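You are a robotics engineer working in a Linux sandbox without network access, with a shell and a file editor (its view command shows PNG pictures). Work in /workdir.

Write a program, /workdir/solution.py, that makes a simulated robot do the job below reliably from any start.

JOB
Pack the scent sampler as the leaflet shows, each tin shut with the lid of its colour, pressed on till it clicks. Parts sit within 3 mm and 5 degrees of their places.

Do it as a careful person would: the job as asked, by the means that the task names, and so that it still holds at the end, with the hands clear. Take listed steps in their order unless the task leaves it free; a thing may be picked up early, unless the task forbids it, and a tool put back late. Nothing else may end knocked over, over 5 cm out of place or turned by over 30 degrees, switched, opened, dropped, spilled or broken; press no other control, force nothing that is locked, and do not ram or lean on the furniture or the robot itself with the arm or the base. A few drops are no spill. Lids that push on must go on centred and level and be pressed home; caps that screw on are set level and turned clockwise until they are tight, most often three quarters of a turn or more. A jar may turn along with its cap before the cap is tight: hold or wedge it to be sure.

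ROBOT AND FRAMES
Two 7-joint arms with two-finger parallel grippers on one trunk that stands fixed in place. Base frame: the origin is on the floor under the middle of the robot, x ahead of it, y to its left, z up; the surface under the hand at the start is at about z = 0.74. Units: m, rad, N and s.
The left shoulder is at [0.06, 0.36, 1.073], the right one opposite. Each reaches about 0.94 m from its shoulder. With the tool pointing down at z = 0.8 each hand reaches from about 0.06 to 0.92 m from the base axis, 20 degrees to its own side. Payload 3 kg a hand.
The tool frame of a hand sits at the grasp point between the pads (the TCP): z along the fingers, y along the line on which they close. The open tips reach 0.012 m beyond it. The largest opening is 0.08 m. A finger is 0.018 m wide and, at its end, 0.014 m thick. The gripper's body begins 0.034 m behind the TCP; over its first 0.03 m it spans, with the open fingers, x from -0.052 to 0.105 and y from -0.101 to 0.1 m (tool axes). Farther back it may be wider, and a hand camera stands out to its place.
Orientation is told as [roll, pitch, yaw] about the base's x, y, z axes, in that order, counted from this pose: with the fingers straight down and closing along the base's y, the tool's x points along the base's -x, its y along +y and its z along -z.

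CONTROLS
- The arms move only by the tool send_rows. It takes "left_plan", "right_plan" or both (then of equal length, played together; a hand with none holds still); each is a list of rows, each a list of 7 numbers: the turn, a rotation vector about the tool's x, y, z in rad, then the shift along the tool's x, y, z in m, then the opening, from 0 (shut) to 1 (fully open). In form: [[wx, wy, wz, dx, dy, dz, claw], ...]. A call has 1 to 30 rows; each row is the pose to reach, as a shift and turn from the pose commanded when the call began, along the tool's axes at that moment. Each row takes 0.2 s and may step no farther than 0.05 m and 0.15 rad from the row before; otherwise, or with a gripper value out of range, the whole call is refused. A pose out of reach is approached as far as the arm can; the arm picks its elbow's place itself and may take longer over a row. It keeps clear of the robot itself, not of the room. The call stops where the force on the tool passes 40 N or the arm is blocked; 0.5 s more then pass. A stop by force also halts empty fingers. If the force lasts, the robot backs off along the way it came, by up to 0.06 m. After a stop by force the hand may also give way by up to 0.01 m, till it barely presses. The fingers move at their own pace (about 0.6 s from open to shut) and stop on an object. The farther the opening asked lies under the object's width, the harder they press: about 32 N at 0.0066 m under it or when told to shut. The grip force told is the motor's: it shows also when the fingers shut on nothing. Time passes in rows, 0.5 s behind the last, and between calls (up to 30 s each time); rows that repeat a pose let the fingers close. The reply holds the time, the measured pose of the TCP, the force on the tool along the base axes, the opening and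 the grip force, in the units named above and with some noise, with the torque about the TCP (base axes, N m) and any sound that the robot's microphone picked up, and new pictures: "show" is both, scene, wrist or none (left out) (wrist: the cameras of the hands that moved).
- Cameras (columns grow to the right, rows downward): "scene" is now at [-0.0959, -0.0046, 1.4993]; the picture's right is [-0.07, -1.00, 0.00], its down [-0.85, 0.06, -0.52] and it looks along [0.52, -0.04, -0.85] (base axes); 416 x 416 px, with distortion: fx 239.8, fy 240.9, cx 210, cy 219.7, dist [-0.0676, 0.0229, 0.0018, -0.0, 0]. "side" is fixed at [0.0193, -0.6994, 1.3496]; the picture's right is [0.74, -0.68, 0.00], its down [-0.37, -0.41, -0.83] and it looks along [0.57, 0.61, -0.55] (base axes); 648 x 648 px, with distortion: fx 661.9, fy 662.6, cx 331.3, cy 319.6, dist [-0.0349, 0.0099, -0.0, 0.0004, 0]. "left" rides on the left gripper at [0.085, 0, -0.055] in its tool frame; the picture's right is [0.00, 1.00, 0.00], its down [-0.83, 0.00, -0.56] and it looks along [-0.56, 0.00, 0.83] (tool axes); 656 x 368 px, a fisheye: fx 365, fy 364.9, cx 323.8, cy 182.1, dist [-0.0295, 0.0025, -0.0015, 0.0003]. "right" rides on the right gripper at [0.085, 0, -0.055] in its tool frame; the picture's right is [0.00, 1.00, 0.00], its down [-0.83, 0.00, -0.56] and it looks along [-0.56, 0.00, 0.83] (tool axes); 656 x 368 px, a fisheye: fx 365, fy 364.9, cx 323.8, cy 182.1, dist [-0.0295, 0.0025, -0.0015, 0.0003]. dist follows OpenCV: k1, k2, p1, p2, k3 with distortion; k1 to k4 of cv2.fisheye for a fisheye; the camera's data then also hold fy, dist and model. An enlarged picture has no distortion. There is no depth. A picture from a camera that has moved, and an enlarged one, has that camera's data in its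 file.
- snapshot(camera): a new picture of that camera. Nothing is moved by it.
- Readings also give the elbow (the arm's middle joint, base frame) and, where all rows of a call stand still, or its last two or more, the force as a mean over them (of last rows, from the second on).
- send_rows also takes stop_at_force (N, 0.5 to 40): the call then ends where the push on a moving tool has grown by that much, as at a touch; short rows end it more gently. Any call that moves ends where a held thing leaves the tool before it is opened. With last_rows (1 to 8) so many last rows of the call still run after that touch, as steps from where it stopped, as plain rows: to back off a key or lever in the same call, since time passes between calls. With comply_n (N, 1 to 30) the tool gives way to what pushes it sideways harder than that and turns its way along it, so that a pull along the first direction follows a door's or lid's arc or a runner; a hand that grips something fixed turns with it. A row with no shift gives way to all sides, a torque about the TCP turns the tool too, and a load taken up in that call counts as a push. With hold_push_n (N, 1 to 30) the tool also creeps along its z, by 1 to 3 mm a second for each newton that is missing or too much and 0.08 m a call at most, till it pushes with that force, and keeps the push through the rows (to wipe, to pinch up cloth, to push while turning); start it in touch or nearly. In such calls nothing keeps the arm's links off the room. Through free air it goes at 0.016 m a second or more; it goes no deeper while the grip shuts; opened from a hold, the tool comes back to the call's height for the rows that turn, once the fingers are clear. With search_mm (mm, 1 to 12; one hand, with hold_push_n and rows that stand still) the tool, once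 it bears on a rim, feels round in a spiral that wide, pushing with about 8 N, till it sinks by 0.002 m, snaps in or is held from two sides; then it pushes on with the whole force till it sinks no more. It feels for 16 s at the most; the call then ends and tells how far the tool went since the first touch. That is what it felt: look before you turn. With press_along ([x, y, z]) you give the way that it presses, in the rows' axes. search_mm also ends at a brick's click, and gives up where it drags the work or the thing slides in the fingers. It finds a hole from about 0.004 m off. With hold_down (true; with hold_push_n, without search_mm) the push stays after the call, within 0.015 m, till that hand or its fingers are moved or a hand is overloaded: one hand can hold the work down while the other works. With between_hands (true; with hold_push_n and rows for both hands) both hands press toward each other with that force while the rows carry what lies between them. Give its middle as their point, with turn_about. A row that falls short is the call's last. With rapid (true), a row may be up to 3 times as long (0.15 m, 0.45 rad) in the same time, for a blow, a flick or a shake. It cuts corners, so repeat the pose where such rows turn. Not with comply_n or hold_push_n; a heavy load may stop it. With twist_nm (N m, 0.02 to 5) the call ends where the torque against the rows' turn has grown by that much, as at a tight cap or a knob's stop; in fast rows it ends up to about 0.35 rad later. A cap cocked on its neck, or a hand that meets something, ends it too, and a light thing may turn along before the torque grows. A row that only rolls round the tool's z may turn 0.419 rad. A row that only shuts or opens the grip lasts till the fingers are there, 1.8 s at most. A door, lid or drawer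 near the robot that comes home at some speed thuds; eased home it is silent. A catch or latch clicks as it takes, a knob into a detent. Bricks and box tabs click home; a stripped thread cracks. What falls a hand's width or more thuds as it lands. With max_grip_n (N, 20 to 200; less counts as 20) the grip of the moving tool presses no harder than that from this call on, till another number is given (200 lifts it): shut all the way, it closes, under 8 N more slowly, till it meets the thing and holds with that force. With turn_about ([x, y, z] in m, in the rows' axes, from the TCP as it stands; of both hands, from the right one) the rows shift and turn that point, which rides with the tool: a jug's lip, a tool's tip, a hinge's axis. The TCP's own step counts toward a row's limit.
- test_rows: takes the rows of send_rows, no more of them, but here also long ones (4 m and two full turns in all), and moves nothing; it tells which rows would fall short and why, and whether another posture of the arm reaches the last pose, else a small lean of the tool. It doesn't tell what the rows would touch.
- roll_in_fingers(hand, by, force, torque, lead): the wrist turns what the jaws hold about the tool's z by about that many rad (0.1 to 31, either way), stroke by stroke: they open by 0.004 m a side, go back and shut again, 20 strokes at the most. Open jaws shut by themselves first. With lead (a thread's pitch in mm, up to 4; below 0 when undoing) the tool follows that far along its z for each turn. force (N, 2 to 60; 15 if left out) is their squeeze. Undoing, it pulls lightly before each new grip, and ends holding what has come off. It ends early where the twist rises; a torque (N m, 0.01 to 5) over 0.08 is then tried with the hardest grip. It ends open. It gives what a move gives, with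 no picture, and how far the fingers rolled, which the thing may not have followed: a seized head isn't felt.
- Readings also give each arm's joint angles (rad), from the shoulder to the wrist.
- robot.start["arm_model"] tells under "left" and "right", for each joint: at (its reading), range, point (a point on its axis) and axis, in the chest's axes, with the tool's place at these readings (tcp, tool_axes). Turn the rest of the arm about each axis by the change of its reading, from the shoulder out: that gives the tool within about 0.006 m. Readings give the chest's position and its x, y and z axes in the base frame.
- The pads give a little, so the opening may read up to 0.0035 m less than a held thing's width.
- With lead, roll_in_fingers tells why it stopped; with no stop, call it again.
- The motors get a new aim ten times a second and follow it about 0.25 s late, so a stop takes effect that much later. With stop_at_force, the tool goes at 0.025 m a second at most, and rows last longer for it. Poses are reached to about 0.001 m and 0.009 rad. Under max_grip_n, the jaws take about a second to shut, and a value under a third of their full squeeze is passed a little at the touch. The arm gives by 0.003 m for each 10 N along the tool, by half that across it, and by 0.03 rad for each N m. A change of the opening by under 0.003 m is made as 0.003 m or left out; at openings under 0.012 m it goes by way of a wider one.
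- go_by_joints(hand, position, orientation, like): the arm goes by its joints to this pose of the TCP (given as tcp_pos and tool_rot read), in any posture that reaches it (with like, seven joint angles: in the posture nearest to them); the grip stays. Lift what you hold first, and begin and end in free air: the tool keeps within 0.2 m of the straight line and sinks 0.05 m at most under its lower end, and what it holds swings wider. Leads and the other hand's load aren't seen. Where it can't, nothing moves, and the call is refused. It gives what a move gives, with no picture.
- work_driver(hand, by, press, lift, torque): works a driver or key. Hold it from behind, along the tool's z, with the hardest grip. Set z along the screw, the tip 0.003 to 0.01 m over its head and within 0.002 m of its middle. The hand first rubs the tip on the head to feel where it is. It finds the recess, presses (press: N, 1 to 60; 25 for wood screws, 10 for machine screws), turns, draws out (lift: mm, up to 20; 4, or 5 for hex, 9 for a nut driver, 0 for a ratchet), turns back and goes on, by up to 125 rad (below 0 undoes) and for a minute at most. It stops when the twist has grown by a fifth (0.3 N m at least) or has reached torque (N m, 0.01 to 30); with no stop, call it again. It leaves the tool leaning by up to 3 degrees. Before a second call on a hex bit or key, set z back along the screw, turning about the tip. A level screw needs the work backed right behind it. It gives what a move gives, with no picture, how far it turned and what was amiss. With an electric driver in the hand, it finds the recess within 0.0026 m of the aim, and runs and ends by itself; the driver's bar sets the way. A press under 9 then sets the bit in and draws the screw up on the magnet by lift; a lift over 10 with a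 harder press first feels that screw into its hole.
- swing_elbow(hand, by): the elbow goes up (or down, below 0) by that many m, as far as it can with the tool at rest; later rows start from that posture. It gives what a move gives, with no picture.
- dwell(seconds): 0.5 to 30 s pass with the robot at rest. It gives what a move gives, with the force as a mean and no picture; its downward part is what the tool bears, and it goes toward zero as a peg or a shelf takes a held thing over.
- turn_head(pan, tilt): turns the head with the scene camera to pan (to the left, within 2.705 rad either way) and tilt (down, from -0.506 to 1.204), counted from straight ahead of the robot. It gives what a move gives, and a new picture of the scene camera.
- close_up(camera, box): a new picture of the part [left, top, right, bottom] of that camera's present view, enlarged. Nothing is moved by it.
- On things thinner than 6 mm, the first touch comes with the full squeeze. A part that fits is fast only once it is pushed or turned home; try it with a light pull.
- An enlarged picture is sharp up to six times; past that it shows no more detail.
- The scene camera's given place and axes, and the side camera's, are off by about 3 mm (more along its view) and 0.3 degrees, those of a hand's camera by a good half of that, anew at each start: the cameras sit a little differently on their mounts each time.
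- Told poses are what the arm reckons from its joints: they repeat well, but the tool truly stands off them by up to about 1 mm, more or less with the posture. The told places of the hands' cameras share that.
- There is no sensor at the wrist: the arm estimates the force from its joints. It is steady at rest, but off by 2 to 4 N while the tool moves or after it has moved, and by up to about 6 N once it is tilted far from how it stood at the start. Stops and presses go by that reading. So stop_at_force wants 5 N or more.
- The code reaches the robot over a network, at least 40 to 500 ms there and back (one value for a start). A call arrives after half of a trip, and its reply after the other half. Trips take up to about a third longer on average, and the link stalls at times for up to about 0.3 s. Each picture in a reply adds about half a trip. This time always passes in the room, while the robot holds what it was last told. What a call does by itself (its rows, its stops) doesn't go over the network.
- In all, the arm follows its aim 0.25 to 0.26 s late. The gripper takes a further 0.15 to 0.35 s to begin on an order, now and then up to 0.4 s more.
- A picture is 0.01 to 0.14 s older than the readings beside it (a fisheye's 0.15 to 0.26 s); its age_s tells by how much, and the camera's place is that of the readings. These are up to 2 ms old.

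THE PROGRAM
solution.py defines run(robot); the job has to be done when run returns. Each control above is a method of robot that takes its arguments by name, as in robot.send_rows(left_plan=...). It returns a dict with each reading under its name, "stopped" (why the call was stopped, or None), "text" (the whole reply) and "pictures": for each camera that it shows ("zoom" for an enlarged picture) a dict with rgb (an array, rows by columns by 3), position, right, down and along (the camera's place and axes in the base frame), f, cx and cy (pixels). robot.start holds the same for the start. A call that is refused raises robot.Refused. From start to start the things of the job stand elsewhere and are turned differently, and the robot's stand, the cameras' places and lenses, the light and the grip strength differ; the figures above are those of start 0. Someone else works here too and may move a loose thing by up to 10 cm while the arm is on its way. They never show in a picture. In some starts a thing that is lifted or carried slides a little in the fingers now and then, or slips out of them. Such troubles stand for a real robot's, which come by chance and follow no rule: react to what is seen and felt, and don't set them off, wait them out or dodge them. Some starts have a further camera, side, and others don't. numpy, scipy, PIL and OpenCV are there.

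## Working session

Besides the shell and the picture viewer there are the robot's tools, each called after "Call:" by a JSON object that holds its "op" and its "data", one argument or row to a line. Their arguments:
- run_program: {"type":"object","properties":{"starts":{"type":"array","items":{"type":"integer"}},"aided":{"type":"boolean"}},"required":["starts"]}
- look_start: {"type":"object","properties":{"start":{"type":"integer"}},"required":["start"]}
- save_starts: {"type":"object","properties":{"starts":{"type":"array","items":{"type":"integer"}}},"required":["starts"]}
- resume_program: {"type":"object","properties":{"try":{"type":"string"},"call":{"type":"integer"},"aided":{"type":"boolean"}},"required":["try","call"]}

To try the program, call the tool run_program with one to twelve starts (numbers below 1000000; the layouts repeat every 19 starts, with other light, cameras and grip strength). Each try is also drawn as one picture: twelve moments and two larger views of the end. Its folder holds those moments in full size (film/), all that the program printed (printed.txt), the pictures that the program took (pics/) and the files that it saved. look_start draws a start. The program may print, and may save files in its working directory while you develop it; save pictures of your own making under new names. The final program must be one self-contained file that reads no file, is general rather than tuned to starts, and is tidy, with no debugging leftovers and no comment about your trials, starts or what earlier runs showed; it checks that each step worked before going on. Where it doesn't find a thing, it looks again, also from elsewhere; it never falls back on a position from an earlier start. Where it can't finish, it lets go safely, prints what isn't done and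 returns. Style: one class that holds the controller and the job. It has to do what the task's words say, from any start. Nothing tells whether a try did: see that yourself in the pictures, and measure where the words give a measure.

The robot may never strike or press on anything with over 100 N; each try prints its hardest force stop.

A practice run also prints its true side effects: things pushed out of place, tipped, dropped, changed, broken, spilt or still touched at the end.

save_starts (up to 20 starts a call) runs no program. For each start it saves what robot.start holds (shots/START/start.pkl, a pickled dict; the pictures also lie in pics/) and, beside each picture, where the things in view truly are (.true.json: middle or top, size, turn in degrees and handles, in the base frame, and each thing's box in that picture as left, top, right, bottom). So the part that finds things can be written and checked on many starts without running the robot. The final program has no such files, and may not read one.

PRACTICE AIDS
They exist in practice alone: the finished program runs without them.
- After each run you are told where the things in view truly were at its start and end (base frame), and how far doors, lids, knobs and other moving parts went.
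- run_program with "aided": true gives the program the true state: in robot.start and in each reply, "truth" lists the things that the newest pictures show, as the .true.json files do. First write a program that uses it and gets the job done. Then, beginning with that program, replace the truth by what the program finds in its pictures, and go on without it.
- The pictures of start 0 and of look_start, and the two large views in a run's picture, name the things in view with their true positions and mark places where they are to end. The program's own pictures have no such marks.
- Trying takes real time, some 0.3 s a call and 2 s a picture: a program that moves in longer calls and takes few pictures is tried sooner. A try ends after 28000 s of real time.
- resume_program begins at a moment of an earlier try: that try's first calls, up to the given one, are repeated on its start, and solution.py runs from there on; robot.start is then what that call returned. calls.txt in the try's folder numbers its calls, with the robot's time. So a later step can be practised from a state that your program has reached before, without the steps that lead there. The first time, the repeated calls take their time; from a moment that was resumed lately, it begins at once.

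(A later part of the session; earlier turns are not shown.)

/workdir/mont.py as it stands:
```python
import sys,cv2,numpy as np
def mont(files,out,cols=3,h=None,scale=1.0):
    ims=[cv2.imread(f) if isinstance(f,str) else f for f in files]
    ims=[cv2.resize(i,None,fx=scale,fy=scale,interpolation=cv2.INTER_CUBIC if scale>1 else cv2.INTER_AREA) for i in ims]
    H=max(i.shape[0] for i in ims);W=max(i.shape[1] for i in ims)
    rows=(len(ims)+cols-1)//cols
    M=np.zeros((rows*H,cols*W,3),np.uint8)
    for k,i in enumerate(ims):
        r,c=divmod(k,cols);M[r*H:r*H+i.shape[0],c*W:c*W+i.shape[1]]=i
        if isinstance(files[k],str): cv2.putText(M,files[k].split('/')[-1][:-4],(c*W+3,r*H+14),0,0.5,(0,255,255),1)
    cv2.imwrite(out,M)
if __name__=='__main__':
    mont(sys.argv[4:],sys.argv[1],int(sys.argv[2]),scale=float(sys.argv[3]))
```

View /workdir/v/a.png

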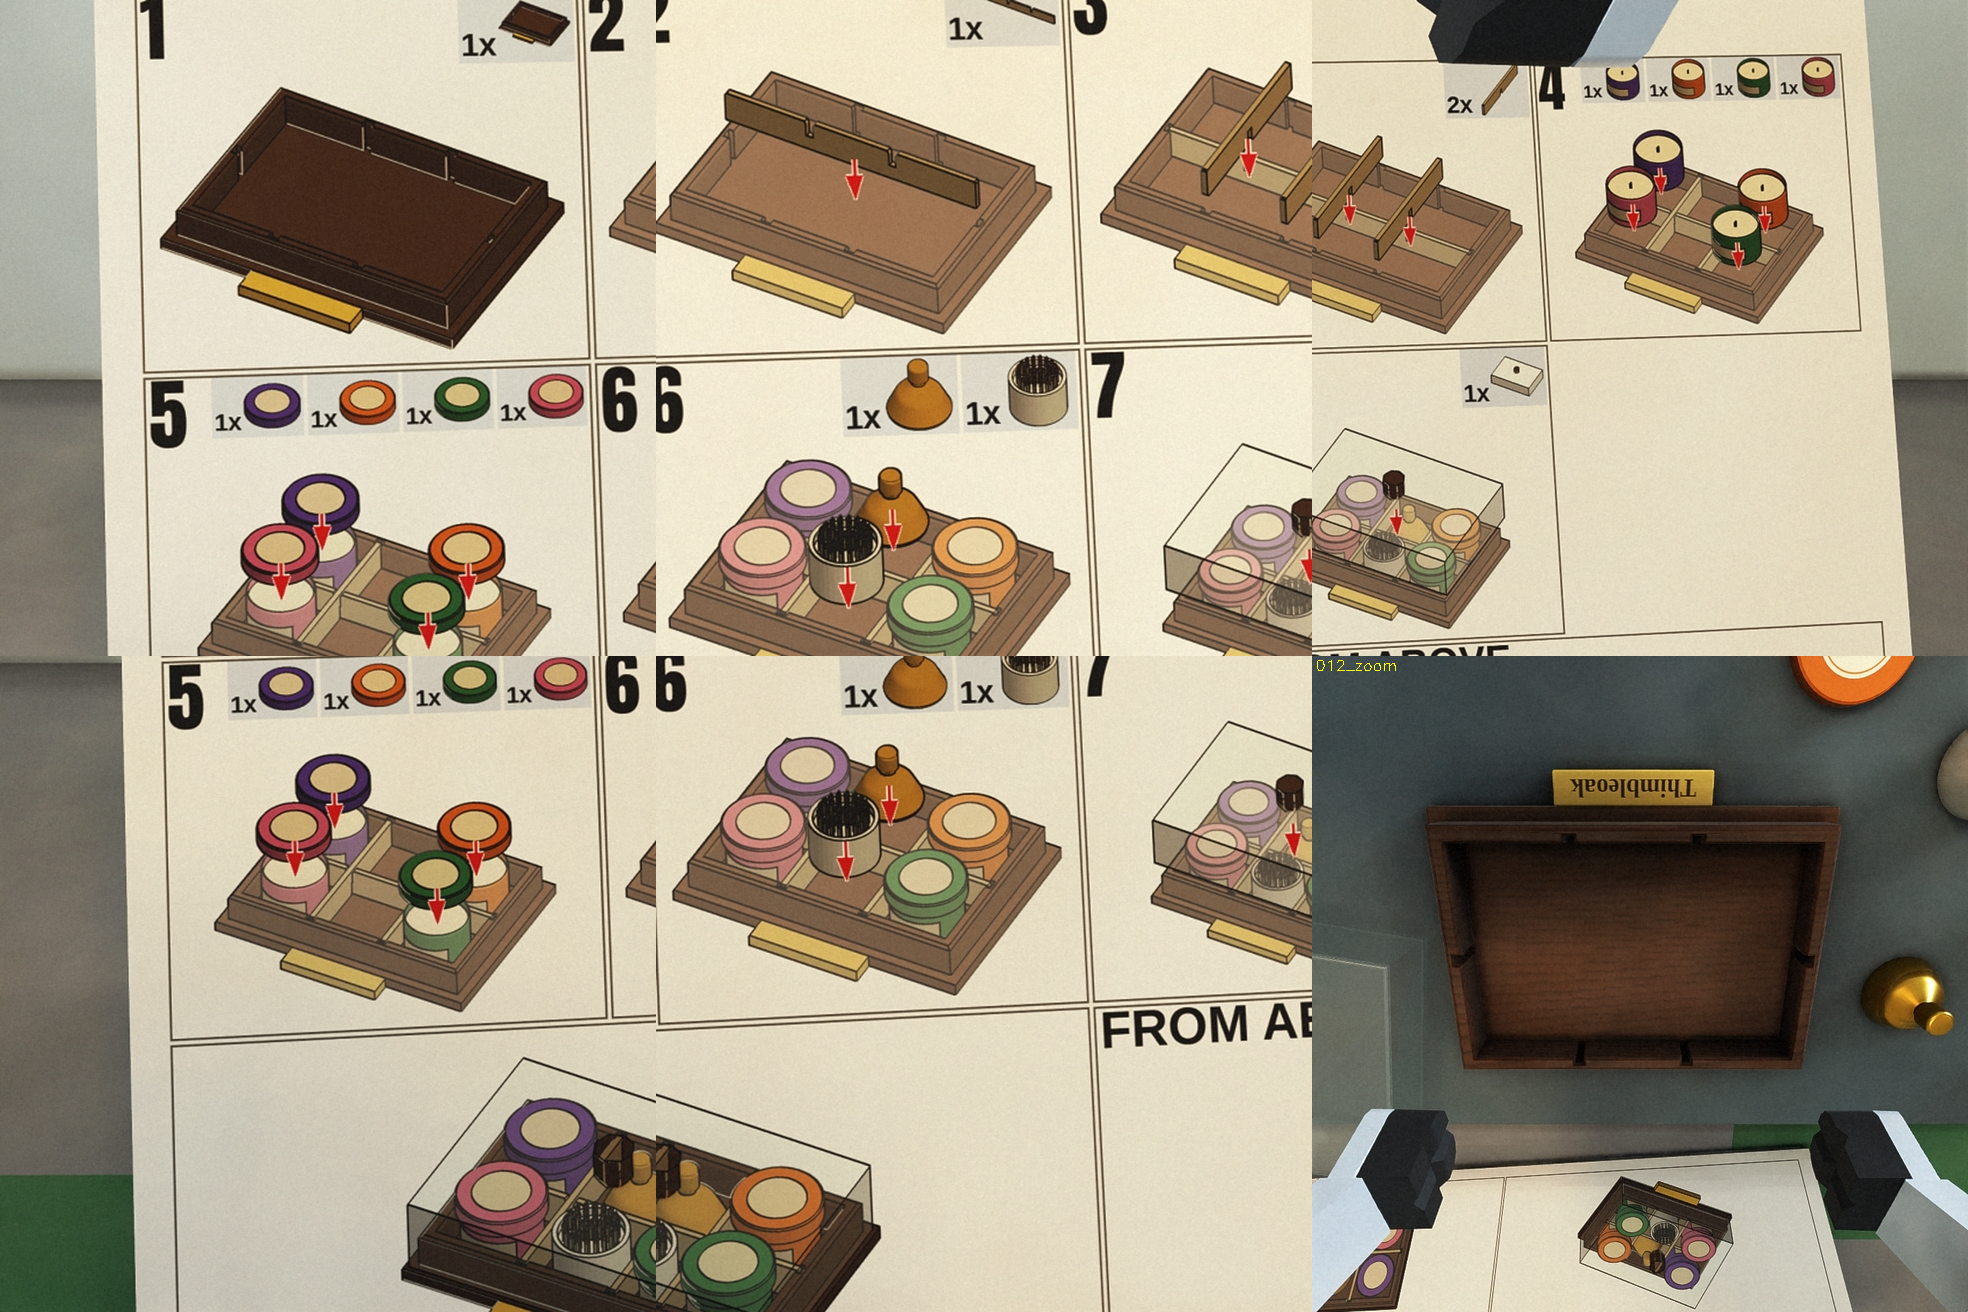

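View /workdir/v/b.png

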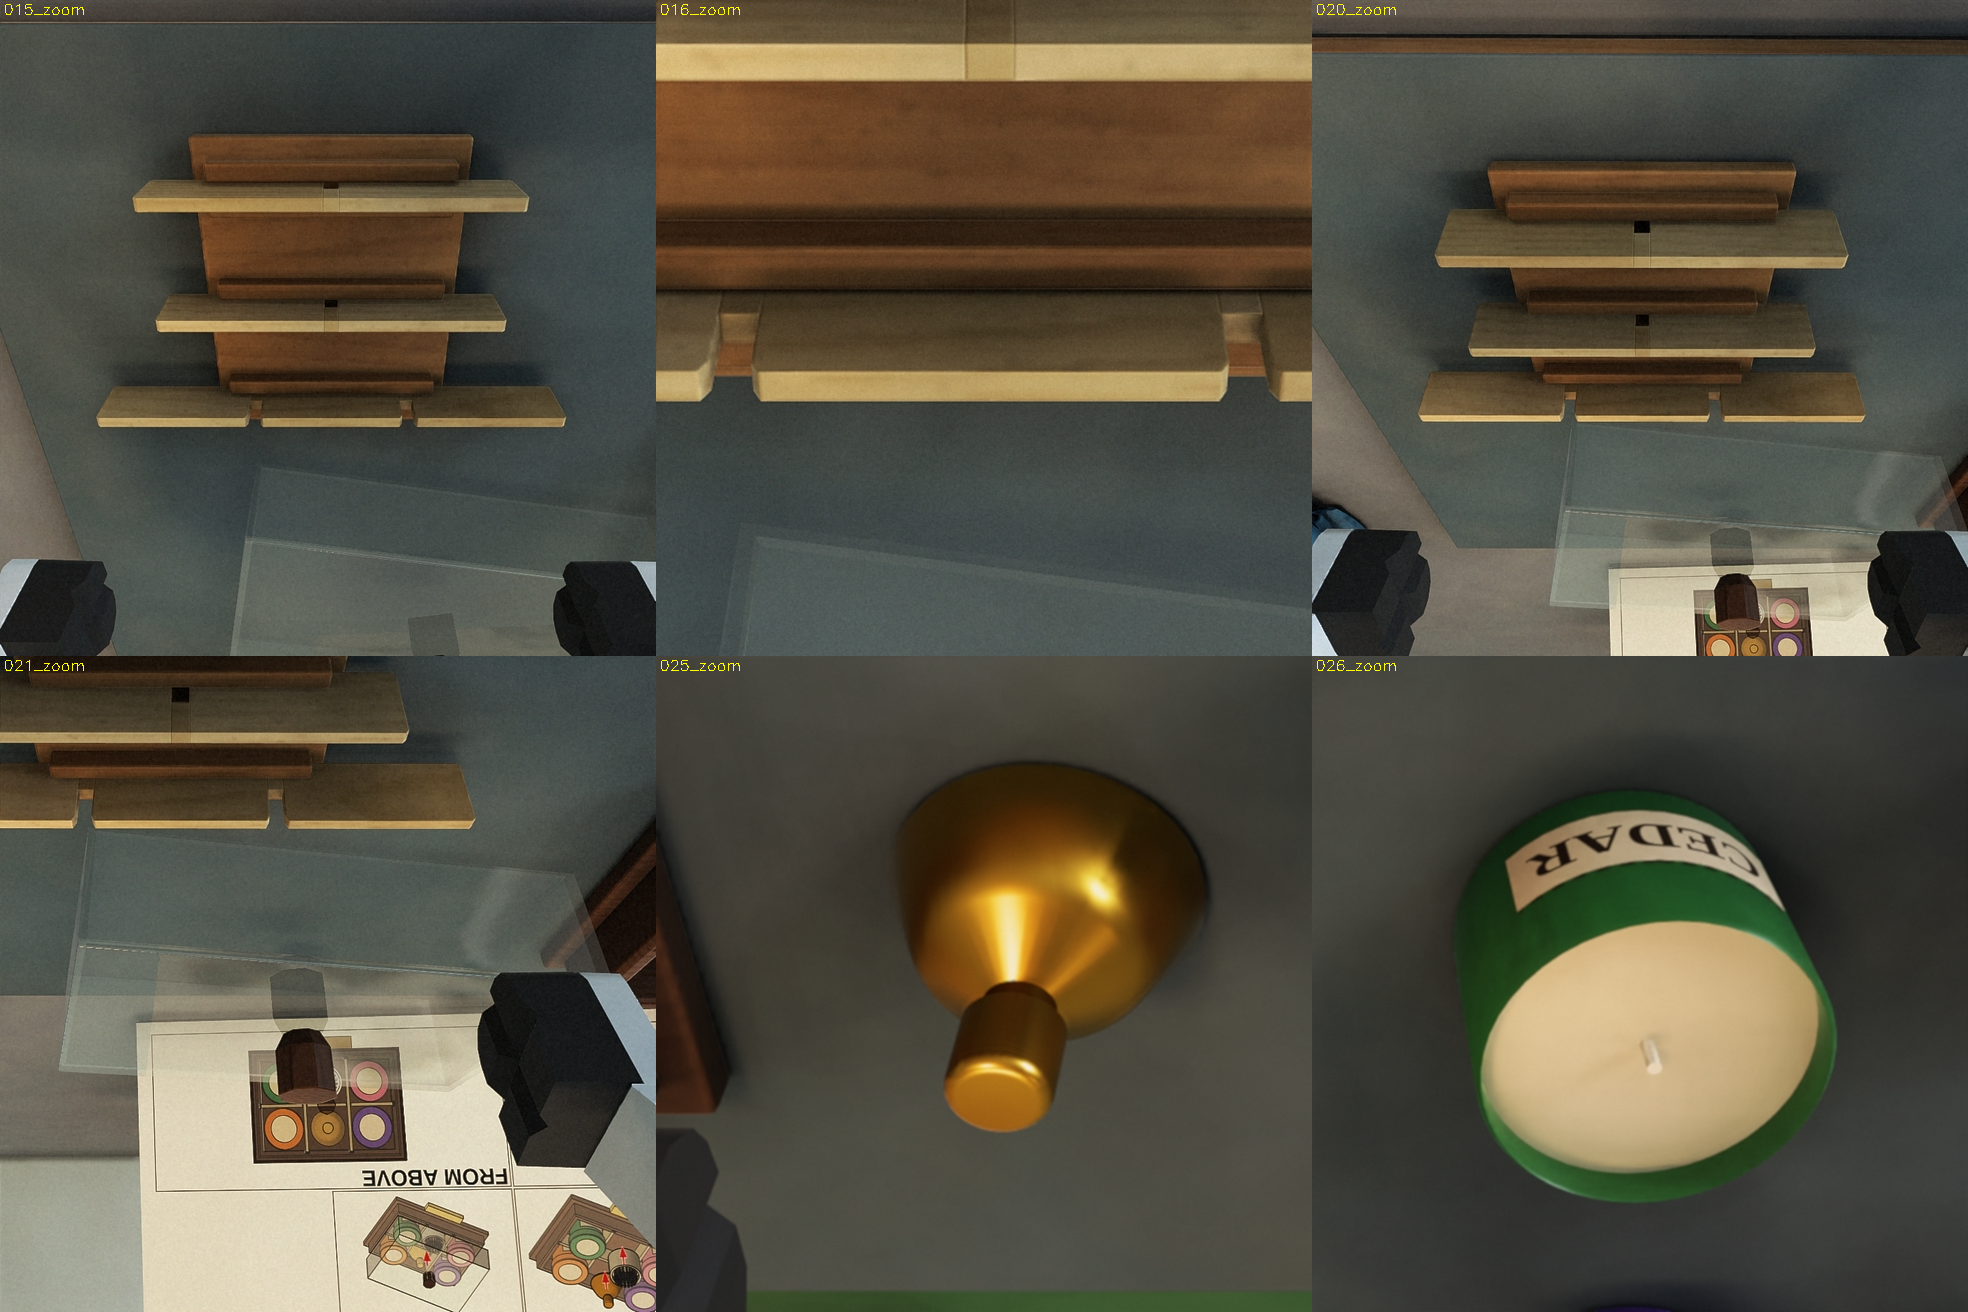

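View /workdir/v/c.png

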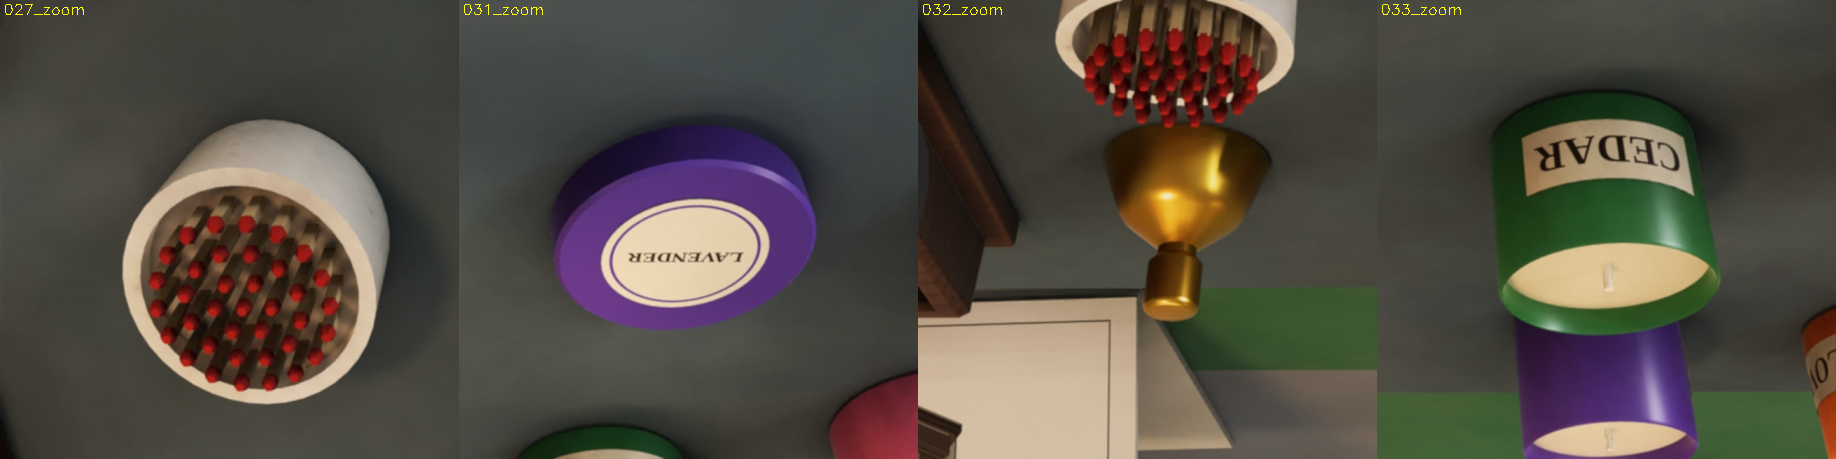

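```bash
cd /workdir; cat > dev.py <<'E'
import json,cv2,numpy as np,glob
from mont import mont
def load(path):
    path=path[:-4] if path.endswith('.png') else path
    p=json.load(open(path+'.json'))
    for k in('position','right','down','along','dist'):
        if k in p: p[k]=np.array(p[k],float)
    p['rgb']=cv2.imread(path+'.png')[:,:,::-1].copy()
    return p
def proj(p,X):
    d=np.asarray(X,float)-p['position']; x,y,z=d@p['right'],d@p['down'],d@p['along']
    fy=p.get('fy',p['f'])
    if p.get('model')=='fisheye':
        r=np.hypot(x,y)+1e-12; th=np.arctan2(r,z); k=p['dist']
        td=th*(1+k[0]*th**2+k[1]*th**4+k[2]*th**6+k[3]*th**8)
        a,b=td*x/r,td*y/r
    else:
        a,b=x/z,y/z
        if p.get('model')=='radial':
            k=p['dist'];r2=a*a+b*b;s=1+k[0]*r2+k[1]*r2**2+k[4]*r2**3
            a,b=a*s+2*k[2]*a*b+k[3]*(r2+2*a*a),b*s+k[2]*(r2+2*b*b)+2*k[3]*a*b
    return np.stack([p['cx']+p['f']*a,p['cy']+fy*b],-1)
def ortho(p,O,U,V,ur,vr,res,grid=0.01,gain=1.0):
    us=np.arange(ur[0],ur[1],res);vs=np.arange(vr[0],vr[1],res)
    X=np.array(O)+us[None,:,None]*np.array(U)+vs[:,None,None]*np.array(V)
    m=proj(p,X).astype(np.float32)
    im=cv2.remap(p['rgb'],m[...,0],m[...,1],cv2.INTER_CUBIC)[:,:,::-1].copy()
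    if gain!=1: im=(255*(im/255.)**(1/gain)).astype(np.uint8)
    if grid:
        for u in np.arange(np.ceil(ur[0]/grid),ur[1]/grid)*grid:
            x=int(round((u-ur[0])/res));cv2.line(im,(x,0),(x,8),(0,255,255),1);cv2.putText(im,'%d'%round(u*1000),(x-8,20),0,0.35,(0,255,255),1)
        for v in np.arange(np.ceil(vr[0]/grid),vr[1]/grid)*grid:
            y=int(round((v-vr[0])/res));cv2.line(im,(0,y),(8,y),(0,255,255),1);cv2.putText(im,'%d'%round(v*1000),(10,y+4),0,0.35,(0,255,255),1)
    return im
E
python3 - <<'E'
from dev import *
import pickle
ims=[]
for s in range(19):
    d=pickle.load(open(f'shots/{s}/start.pkl','rb'))
    T={t['name']:t for f in glob.glob(f'shots/{s}/pics/*.true.json') for t in json.load(open(f))['things']}
    L=np.array(T['long divider']['centre']); off=L-np.array([0.493,-0.362,0.769])
    O=np.array([0.772,-0.205,0.79])+off
    ims.append(np.vstack([ortho(d['pictures'][c],O,[0,-1,0],[-0.5,0,-0.866],(-0.09,0.09),(-0.07,0.06),0.0007,0) for c in('side','right')]))
mont(ims,'v/a.png',7)
E
```

```text
(no output)
```

View /workdir/v/a.png

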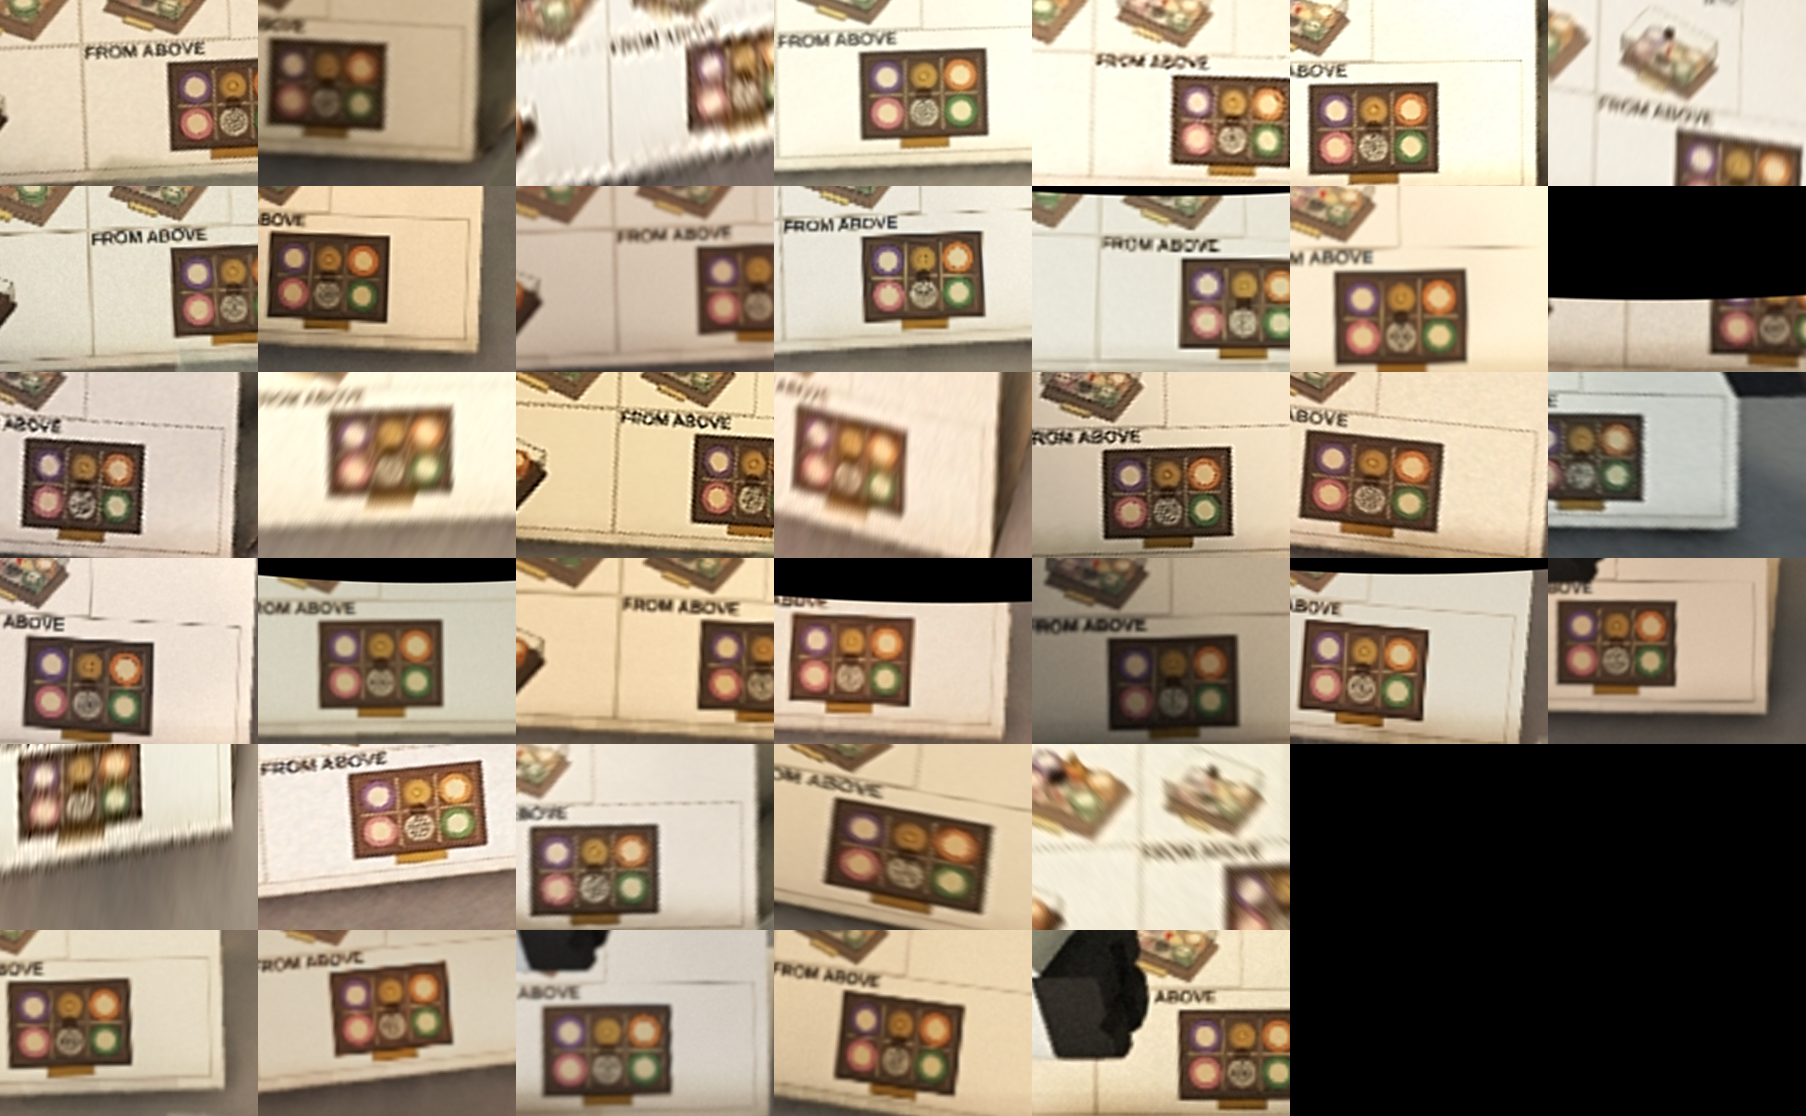

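```bash
cd /workdir; cat > solution.py <<'E'
import numpy as np, time
from scipy.spatial.transform import Rotation as Rot
R0=np.diag([-1.,1,-1])
CAMP=np.array([0.085,0,-0.055]); CR=np.array([0,1.,0]); CD=np.array([-0.826,0,-0.5637]); CA=np.array([-0.5637,0,0.826])
def ori(yaw,pitch=0,roll=0): return Rot.from_euler('xyz',[roll,pitch,yaw]).as_matrix()@R0
class A:
    def __init__(s,robot): s.robot=robot; s.r=robot.start
    def pose(s,h): return np.array(s.r[h+'_tcp_pos']),Rot.from_euler('xyz',s.r[h+'_tool_rot']).as_matrix()@R0
    def move(s,h,p,R,claw=1,step=0.04,**kw):
        p0,Ra=s.pose(h); d=Ra.T@(np.array(p)-p0); w=Rot.from_matrix(Ra.T@R).as_rotvec()
        n=int(max(1,np.ceil(np.linalg.norm(d)/step),np.ceil(np.linalg.norm(w)/0.13)))
        rows=[[*(w*k/n),*(d*k/n),claw] for k in range(1,n+1)]
        s.r=s.robot.send_rows(**{h+'_plan':[[float(x) for x in r] for r in rows]},**kw)
        p1,R1=s.pose(h); print('%.1f'%s.r['t'],n,s.r['stopped'],np.round((p1-p)*1000,1),np.round(Rot.from_matrix(R1@R.T).as_rotvec(),4),s.r[h+'_ft_force'])
    def zoom(s,h,X,half):
        p,R=s.pose(h); d=R.T@(np.array(X)-p)-CAMP; x,y,z=d@CR,d@CD,d@CA
        r=np.hypot(x,y); th=np.arctan2(r,z); td=th*(1-0.0295*th**2); u,v=324+365*td*x/r,182+365*td*y/r
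        u=np.clip(u,half,656-half); v=np.clip(v,half,368-half)
        return s.robot.close_up(camera=h,box=[int(u-half),int(v-half),int(u+half),int(v+half)])
    def aim(s,h,X,dist,yaw,pitch=0):
        R=ori(yaw,pitch); p=np.array(X)-R@(CAMP+dist*(CA*0.995-CD*0.1)); s.move(h,p,R); return p,R
def run(robot):
    a=A(robot)
    a.r=robot.go_by_joints(hand='left',position=[0.45,0.42,1.05],orientation=[0,0,0])
    C=np.array([0.565,-0.092,0.782])
    for yaw,pitch in((0,0.3),(0.8,0.3),(1.57,0.3),(2.3,0.3),(0.8,0.0),(0,0),(-0.8,0.3),(-1.57,0.3)):
        p,R=a.aim('right',C,0.27,yaw,pitch)
        a.move('right',p,R); a.move('right',p,R)
        a.zoom('right',C,160)
    p,R=a.aim('right',C+[-0.06,0,0],0.16,0,0.4)
    a.zoom('right',C+[-0.06,0.029,0],40)
    p,R=a.aim('right',C+[0.06,0,0],0.17,0,0.0)
    a.zoom('right',C+[0.06,0.029,-0.01],40)
    p,R=a.aim('right',C+[0,0.09,0],0.17,1.57,0.0)
    a.zoom('right',C+[0,0.09,-0.01],40)
    p,R=a.aim('right',C+[0,0.09,0],0.17,1.57,0.5)
    a.zoom('right',C+[0,0.09,0],40)
    K=np.array([0.62,-0.312,0.80])
    a.move('right',[0.5,-0.2,1.0],ori(0))
    for yaw,pitch in((0,0.3),(1.2,0.2),(-1.2,0.2)):
        a.aim('right',K,0.28,yaw,pitch); a.zoom('right',K,170); a.zoom('right',K+[0,0,0.01],35)
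    a.move('right',[0.5,-0.2,1.0],ori(0),claw=0.3,show='wrist')
    a.move('right',[0.5,-0.2,1.0],ori(0),claw=0.0,show='wrist')
    print(a.r['text'])
E
```

```text
(no output)
```

Call:
{"op": "run_program", "data": {
  "starts": [0]
}}

```text
start 0: the program ran to its end; ended at 61 s after 53 calls; force stops 0; side effects: none; picture: runs/005_start0/film.png
truly, at the start (base frame, m): sampler case middle [0.565, -0.092, 0.767], turned -90.0 degrees; long divider middle [0.493, -0.362, 0.769], turned -90.0 degrees; short divider middle [0.413, -0.362, 0.769], turned -90.0 degrees; short divider middle [0.453, -0.362, 0.769], turned -90.0 degrees; pink tin middle [0.512, 0.251, 0.77], turned -113.0 degrees; green tin middle [0.538, 0.168, 0.77], turned -90.0 degrees; orange tin middle [0.645, 0.267, 0.77], turned -14.0 degrees; purple tin middle [0.641, 0.181, 0.77], turned 151.0 degrees; match pot middle [0.486, 0.077, 0.772], turned 1.0 degrees; snuffer bell middle [0.603, 0.062, 0.772], turned 163.0 degrees; case cover middle [0.62, -0.312, 0.787], turned 80.0 degrees; pink lid middle [0.39, 0.08, 0.757], turned 139.0 degrees; green lid middle [0.433, 0.258, 0.757], turned -90.0 degrees; orange lid middle [0.433, 0.003, 0.757], turned -90.0 degrees; purple lid middle [0.433, 0.173, 0.757], turned -90.0 degrees; sampler board middle [0.533, -0.092, 0.746], turned -90.0 degrees
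truly, at the end (base frame, m): sampler case middle [0.618, -0.093, 0.767], turned -90.0 degrees; long divider middle [0.493, -0.362, 0.769], turned -90.0 degrees; short divider middle [0.413, -0.362, 0.769], turned -90.0 degrees; short divider middle [0.453, -0.362, 0.769], turned -90.0 degrees; pink tin middle [0.512, 0.251, 0.77], turned -113.0 degrees; green tin middle [0.538, 0.168, 0.77], turned -90.0 degrees; orange tin middle [0.645, 0.267, 0.77], turned -14.0 degrees; purple tin middle [0.641, 0.181, 0.77], turned 151.0 degrees; match pot middle [0.486, 0.077, 0.772], turned 1.0 degrees; snuffer bell middle [0.603, 0.062, 0.772], turned 163.0 degrees; case cover middle [0.62, -0.312, 0.787], turned 80.0 degrees; pink lid middle [0.39, 0.08, 0.757], turned 139.0 degrees; green lid middle [0.433, 0.258, 0.757], turned -90.0 degrees; orange lid middle [0.433, 0.003, 0.757], turned -90.0 degrees; purple lid middle [0.433, 0.173, 0.757], turned -90.0 degrees; sampler board middle [0.533, -0.092, 0.746], turned -90.0 degrees
02 -0.0028 -0.0054] [-0.7, -2.0, -1.6]
17.1 1 None [0.9 0.  0.1] [-0.0002 -0.0028  0.0026] [-0.3, -1.4, -0.2]
20.2 12 None [-0.9  0.3  0.8] [-0.0014 -0.0014 -0.003 ] [-1.9, 0.1, -2.2]
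21.0 1 None [ 0.2  0.1 -0.5] [-0.0028 -0.      0.001 ] [-0.9, 0.3, -1.2]
21.8 1 None [-0.1 -0.4 -0.2] [0.0049 0.005  0.001 ] [-1.5, -0.9, 0.2]
23.9 7 None [ 0.2 -0.3  0.3] [-0.004  0.    -0.002] [-0.3, -1.2, -0.9]
24.6 1 None [-0.3  0.2 -0.2] [0.007 0.    0.   ] [-0.5, -1.2, -1.2]
25.4 1 None [-0.1  0.5 -0. ] [-0.002 -0.     0.002] [-0.6, -0.5, 0.2]
27.5 7 None [ 0.8 -0.4  0.6] [0.0001 0.0028 0.0016] [-1.4, -1.0, 0.1]
28.2 1 None [-0.7  0.8 -0.1] [-0.0001 -0.0014 -0.0033] [-2.0, -3.1, -0.9]
29.0 1 None [ 0.2 -0.6 -0.1] [-0.0007 -0.0007 -0.003 ] [-2.2, -1.4, -1.2]
30.9 6 None [ 0.4 -0.3 -0.4] [ 0.     -0.0038  0.0028] [0.0, -1.7, -1.7]
31.7 1 None [-0.4  0.1 -0. ] [-0.      0.0038  0.0052] [1.1, -2.5, -1.5]
32.4 1 None [0.6 0.1 0.1] [ 0.      0.0038 -0.0038] [1.2, -0.3, -1.4]
35.7 13 None [-0.   0.1  0.8] [ 0.    -0.007  0.007] [-2.1, -1.7, -0.6]
37.2 4 None [ 0.3 -0.1 -0.4] [-0.002  0.    -0.004] [-2.3, 0.4, -0.7]
40.5 13 None [ 0.2 -0.5 -0.2] [-0.002  0.005 -0.003] [-0.1, -1.5, -2.4]
42.1 4 None [0.2 0.2 0.3] [ 0.004  -0.0044  0.0034] [-2.4, 1.2, -2.9]
46.2 13 None [-0.9  1.2  0. ] [ 0.     0.003 -0.004] [-1.0, -0.1, -1.0]
48.5 5 None [0.  0.  0.4] [ 0.0019 -0.007   0.0034] [-2.1, -0.8, -2.0]
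51.3 10 None [-0.4 -0.2  0.7] [-0.0064  0.0056 -0.0016] [0.0, -0.4, -2.2]
56.1 19 None [ 0.6 -0.3 -0.3] [ 0.0019  0.0007 -0.003 ] [-1.2, -0.2, 0.4]
59.7 10 None [ 0.2 -1.  -0.4] [-0.     0.002  0.002] [-0.6, -2.1, -1.2]
61.0 1 None [0.1 0.1 0.6] [-0.     0.002  0.002] [-1.0, 0.1, -1.7]
t: 61.0
left_tcp_pos: [0.451, 0.4197, 1.0503]
left_tool_rot: [0.002, 0.0, -0.004]
left_ft_force: [2.6, -0.3, -1.3]
left_wrist_torque: [0.03, 0.1, 0.07]
left_finger_gap: 0.0801
left_finger_force: 0.0
left_joint angles: [-0.182, -0.443, 0.03, 2.581, 0.012, 1.004, -0.166]
left_elbow: [0.0001, 0.346, 1.3939]
right_tcp_pos: [0.5001, -0.1999, 1.0006]
right_tool_rot: [0.0, 0.002, 0.002]
right_ft_force: [-1.0, 0.1, -1.7]
right_wrist_torque: [-0.15, -0.01, 0.04]
right_finger_gap: 0.0
right_finger_force: 24.4
right_joint angles: [0.248, -0.143, 0.101, 2.429, 0.019, 0.857, 0.332]
right_elbow: [0.0931, -0.3431, 1.397]
right joints allow a turn about the tool's z of: [1.745, -4.014]
chest position: [0.0002, 0.0001, 1.0731]
chest axes: [[1.0, 0.0, 0.0], [0.0, 1.0, 0.0], [0.0, 0.0, 1.0]]
head pan, tilt: [-0.068, 1.023]
```

```bash
cd /workdir; python3 - <<'E'
from dev import *
f=sorted(glob.glob('runs/005_start0/pics/*zoom.png'));print([x[-12:-9] for x in f])
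mont(f+sorted(glob.glob('runs/005_start0/pics/*right.png'))[-2:],'v/a.png',5,scale=0.6)
E
head -12 runs/005_start0/printed.txt
```

```text
['006', '010', '015', '019', '024', '029', '034', '038', '041', '043', '045', '048', '052', '053', '055', '056', '059', '060']
4.3 3 None [-0.6 -0.5  0.4] [ 0.0019 -0.002   0.0014] [-1.2, 0.1, -0.7]
5.8 1 None [0.7 0.7 0.2] [ 0.0019 -0.002   0.0014] [-1.3, -0.2, 0.8]
6.7 1 None [-0.1  0.4 -0.3] [-0.0067  0.004  -0.0049] [-2.2, -0.4, -1.9]
8.8 7 None [-0.2 -0.8 -0.3] [-0.0001  0.0028  0.0024] [-0.3, -0.4, -2.5]
9.5 1 None [-0.1  0.4 -0.1] [-0.0001  0.0028 -0.0016] [-0.6, -1.2, -1.3]
10.3 1 None [-0.3  0.3  0.7] [-0.0025 -0.0069 -0.0009] [-1.0, -1.5, 0.6]
12.2 6 None [ 0.1 -1.3 -0.6] [0.002  0.0019 0.0054] [-2.9, 0.5, -0.9]
13.0 1 None [0.5 0.2 0.3] [ 0.002 -0.    -0.005] [-2.0, 0.2, -2.1]
13.7 1 None [-0.3  0.2  0.1] [ 0.002 -0.    -0.005] [-1.5, 0.1, -1.5]
15.6 6 None [ 0.6  0.1 -0.1] [-0.0005  0.0021  0.0104] [0.7, -2.5, -4.0]
16.4 1 None [-0.8 -0.2 -0. ] [-0.0002 -0.0028 -0.0054] [-0.7, -2.0, -1.6]
17.1 1 None [0.9 0.  0.1] [-0.0002 -0.0028  0.0026] [-0.3, -1.4, -0.2]
```

View /workdir/v/a.png

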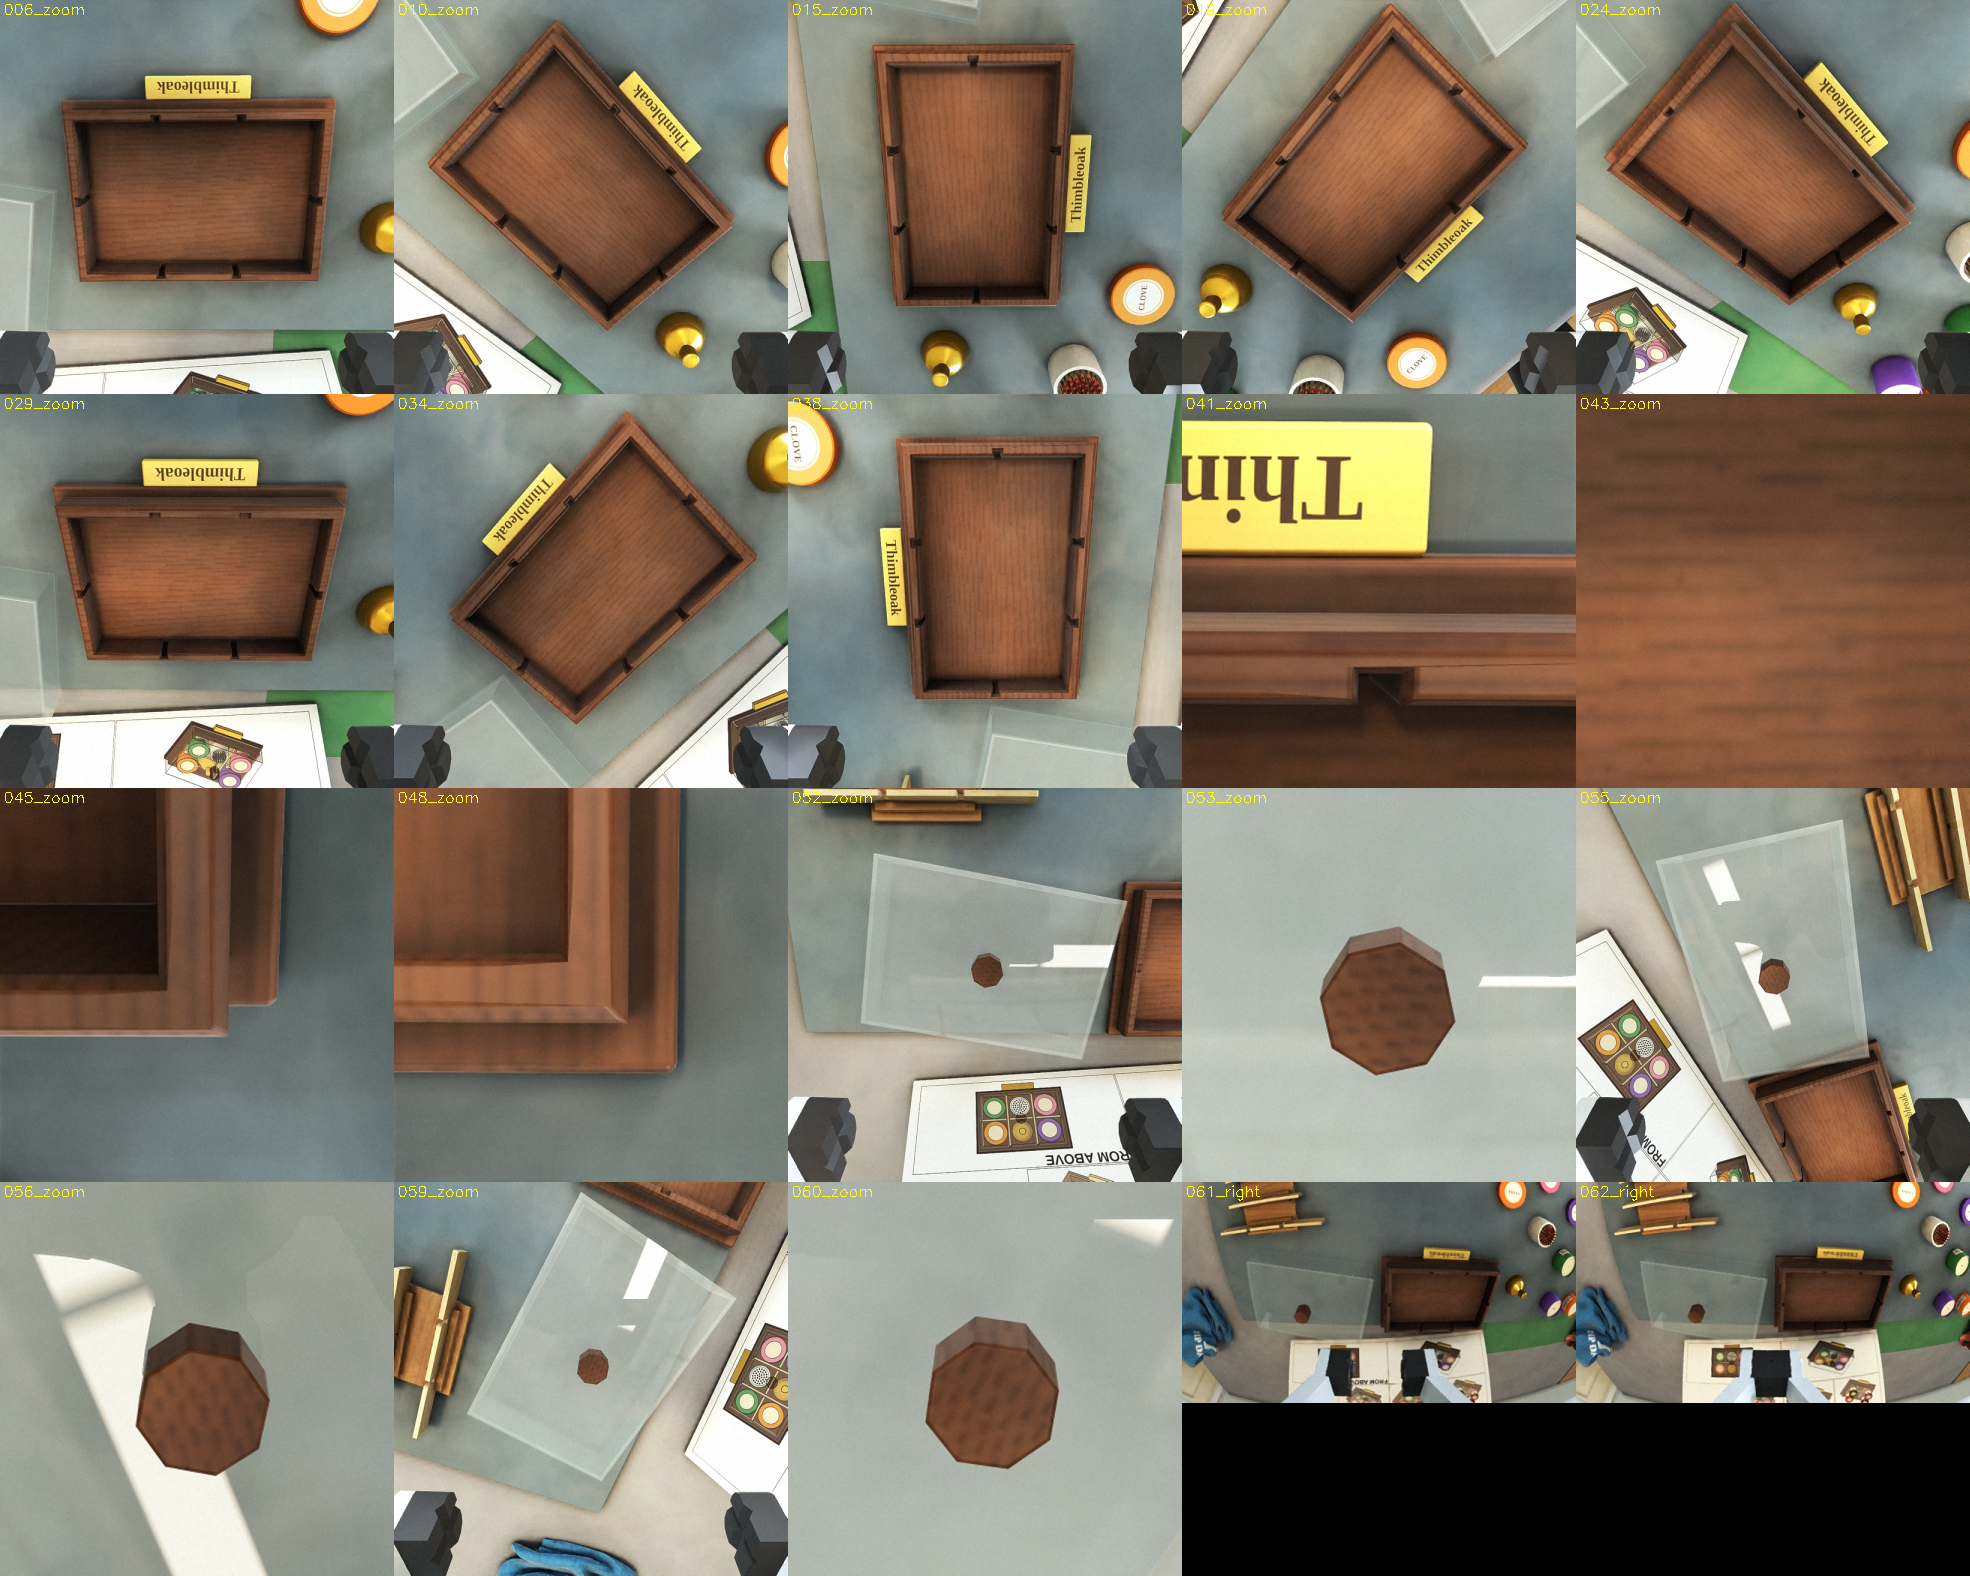

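```bash
cd /workdir; python3 - <<'E'
from dev import *
P='runs/005_start0/pics/'
a=ortho(load(P+'015_zoom'),[0.565,-0.092,0.782],[0,-1,0],[-1,0,0],(-0.11,0.11),(-0.08,0.095),0.00022,gain=1.5)
b=ortho(load(P+'041_zoom'),[0.618,-0.093,0.782],[0,-1,0],[-1,0,0],(-0.05,-0.01),(0.045,0.08),0.00008,0.005,gain=1.5)
c=ortho(load(P+'048_zoom'),[0.618,-0.093,0.782],[0,-1,0],[-1,0,0],(-0.11,-0.07),(0.04,0.07),0.00008,0.005,gain=1.5)
M=np.zeros((820,1500,3),np.uint8);M[:a.shape[0],:a.shape[1]]=a[:,:1500];M[:b.shape[0],1000:1000+b.shape[1]]=b[:,:500];M[440:440+c.shape[0],1000:1000+c.shape[1]]=c[:,:500]
cv2.imwrite('v/a.png',M)
E
```

```text
(no output)
```

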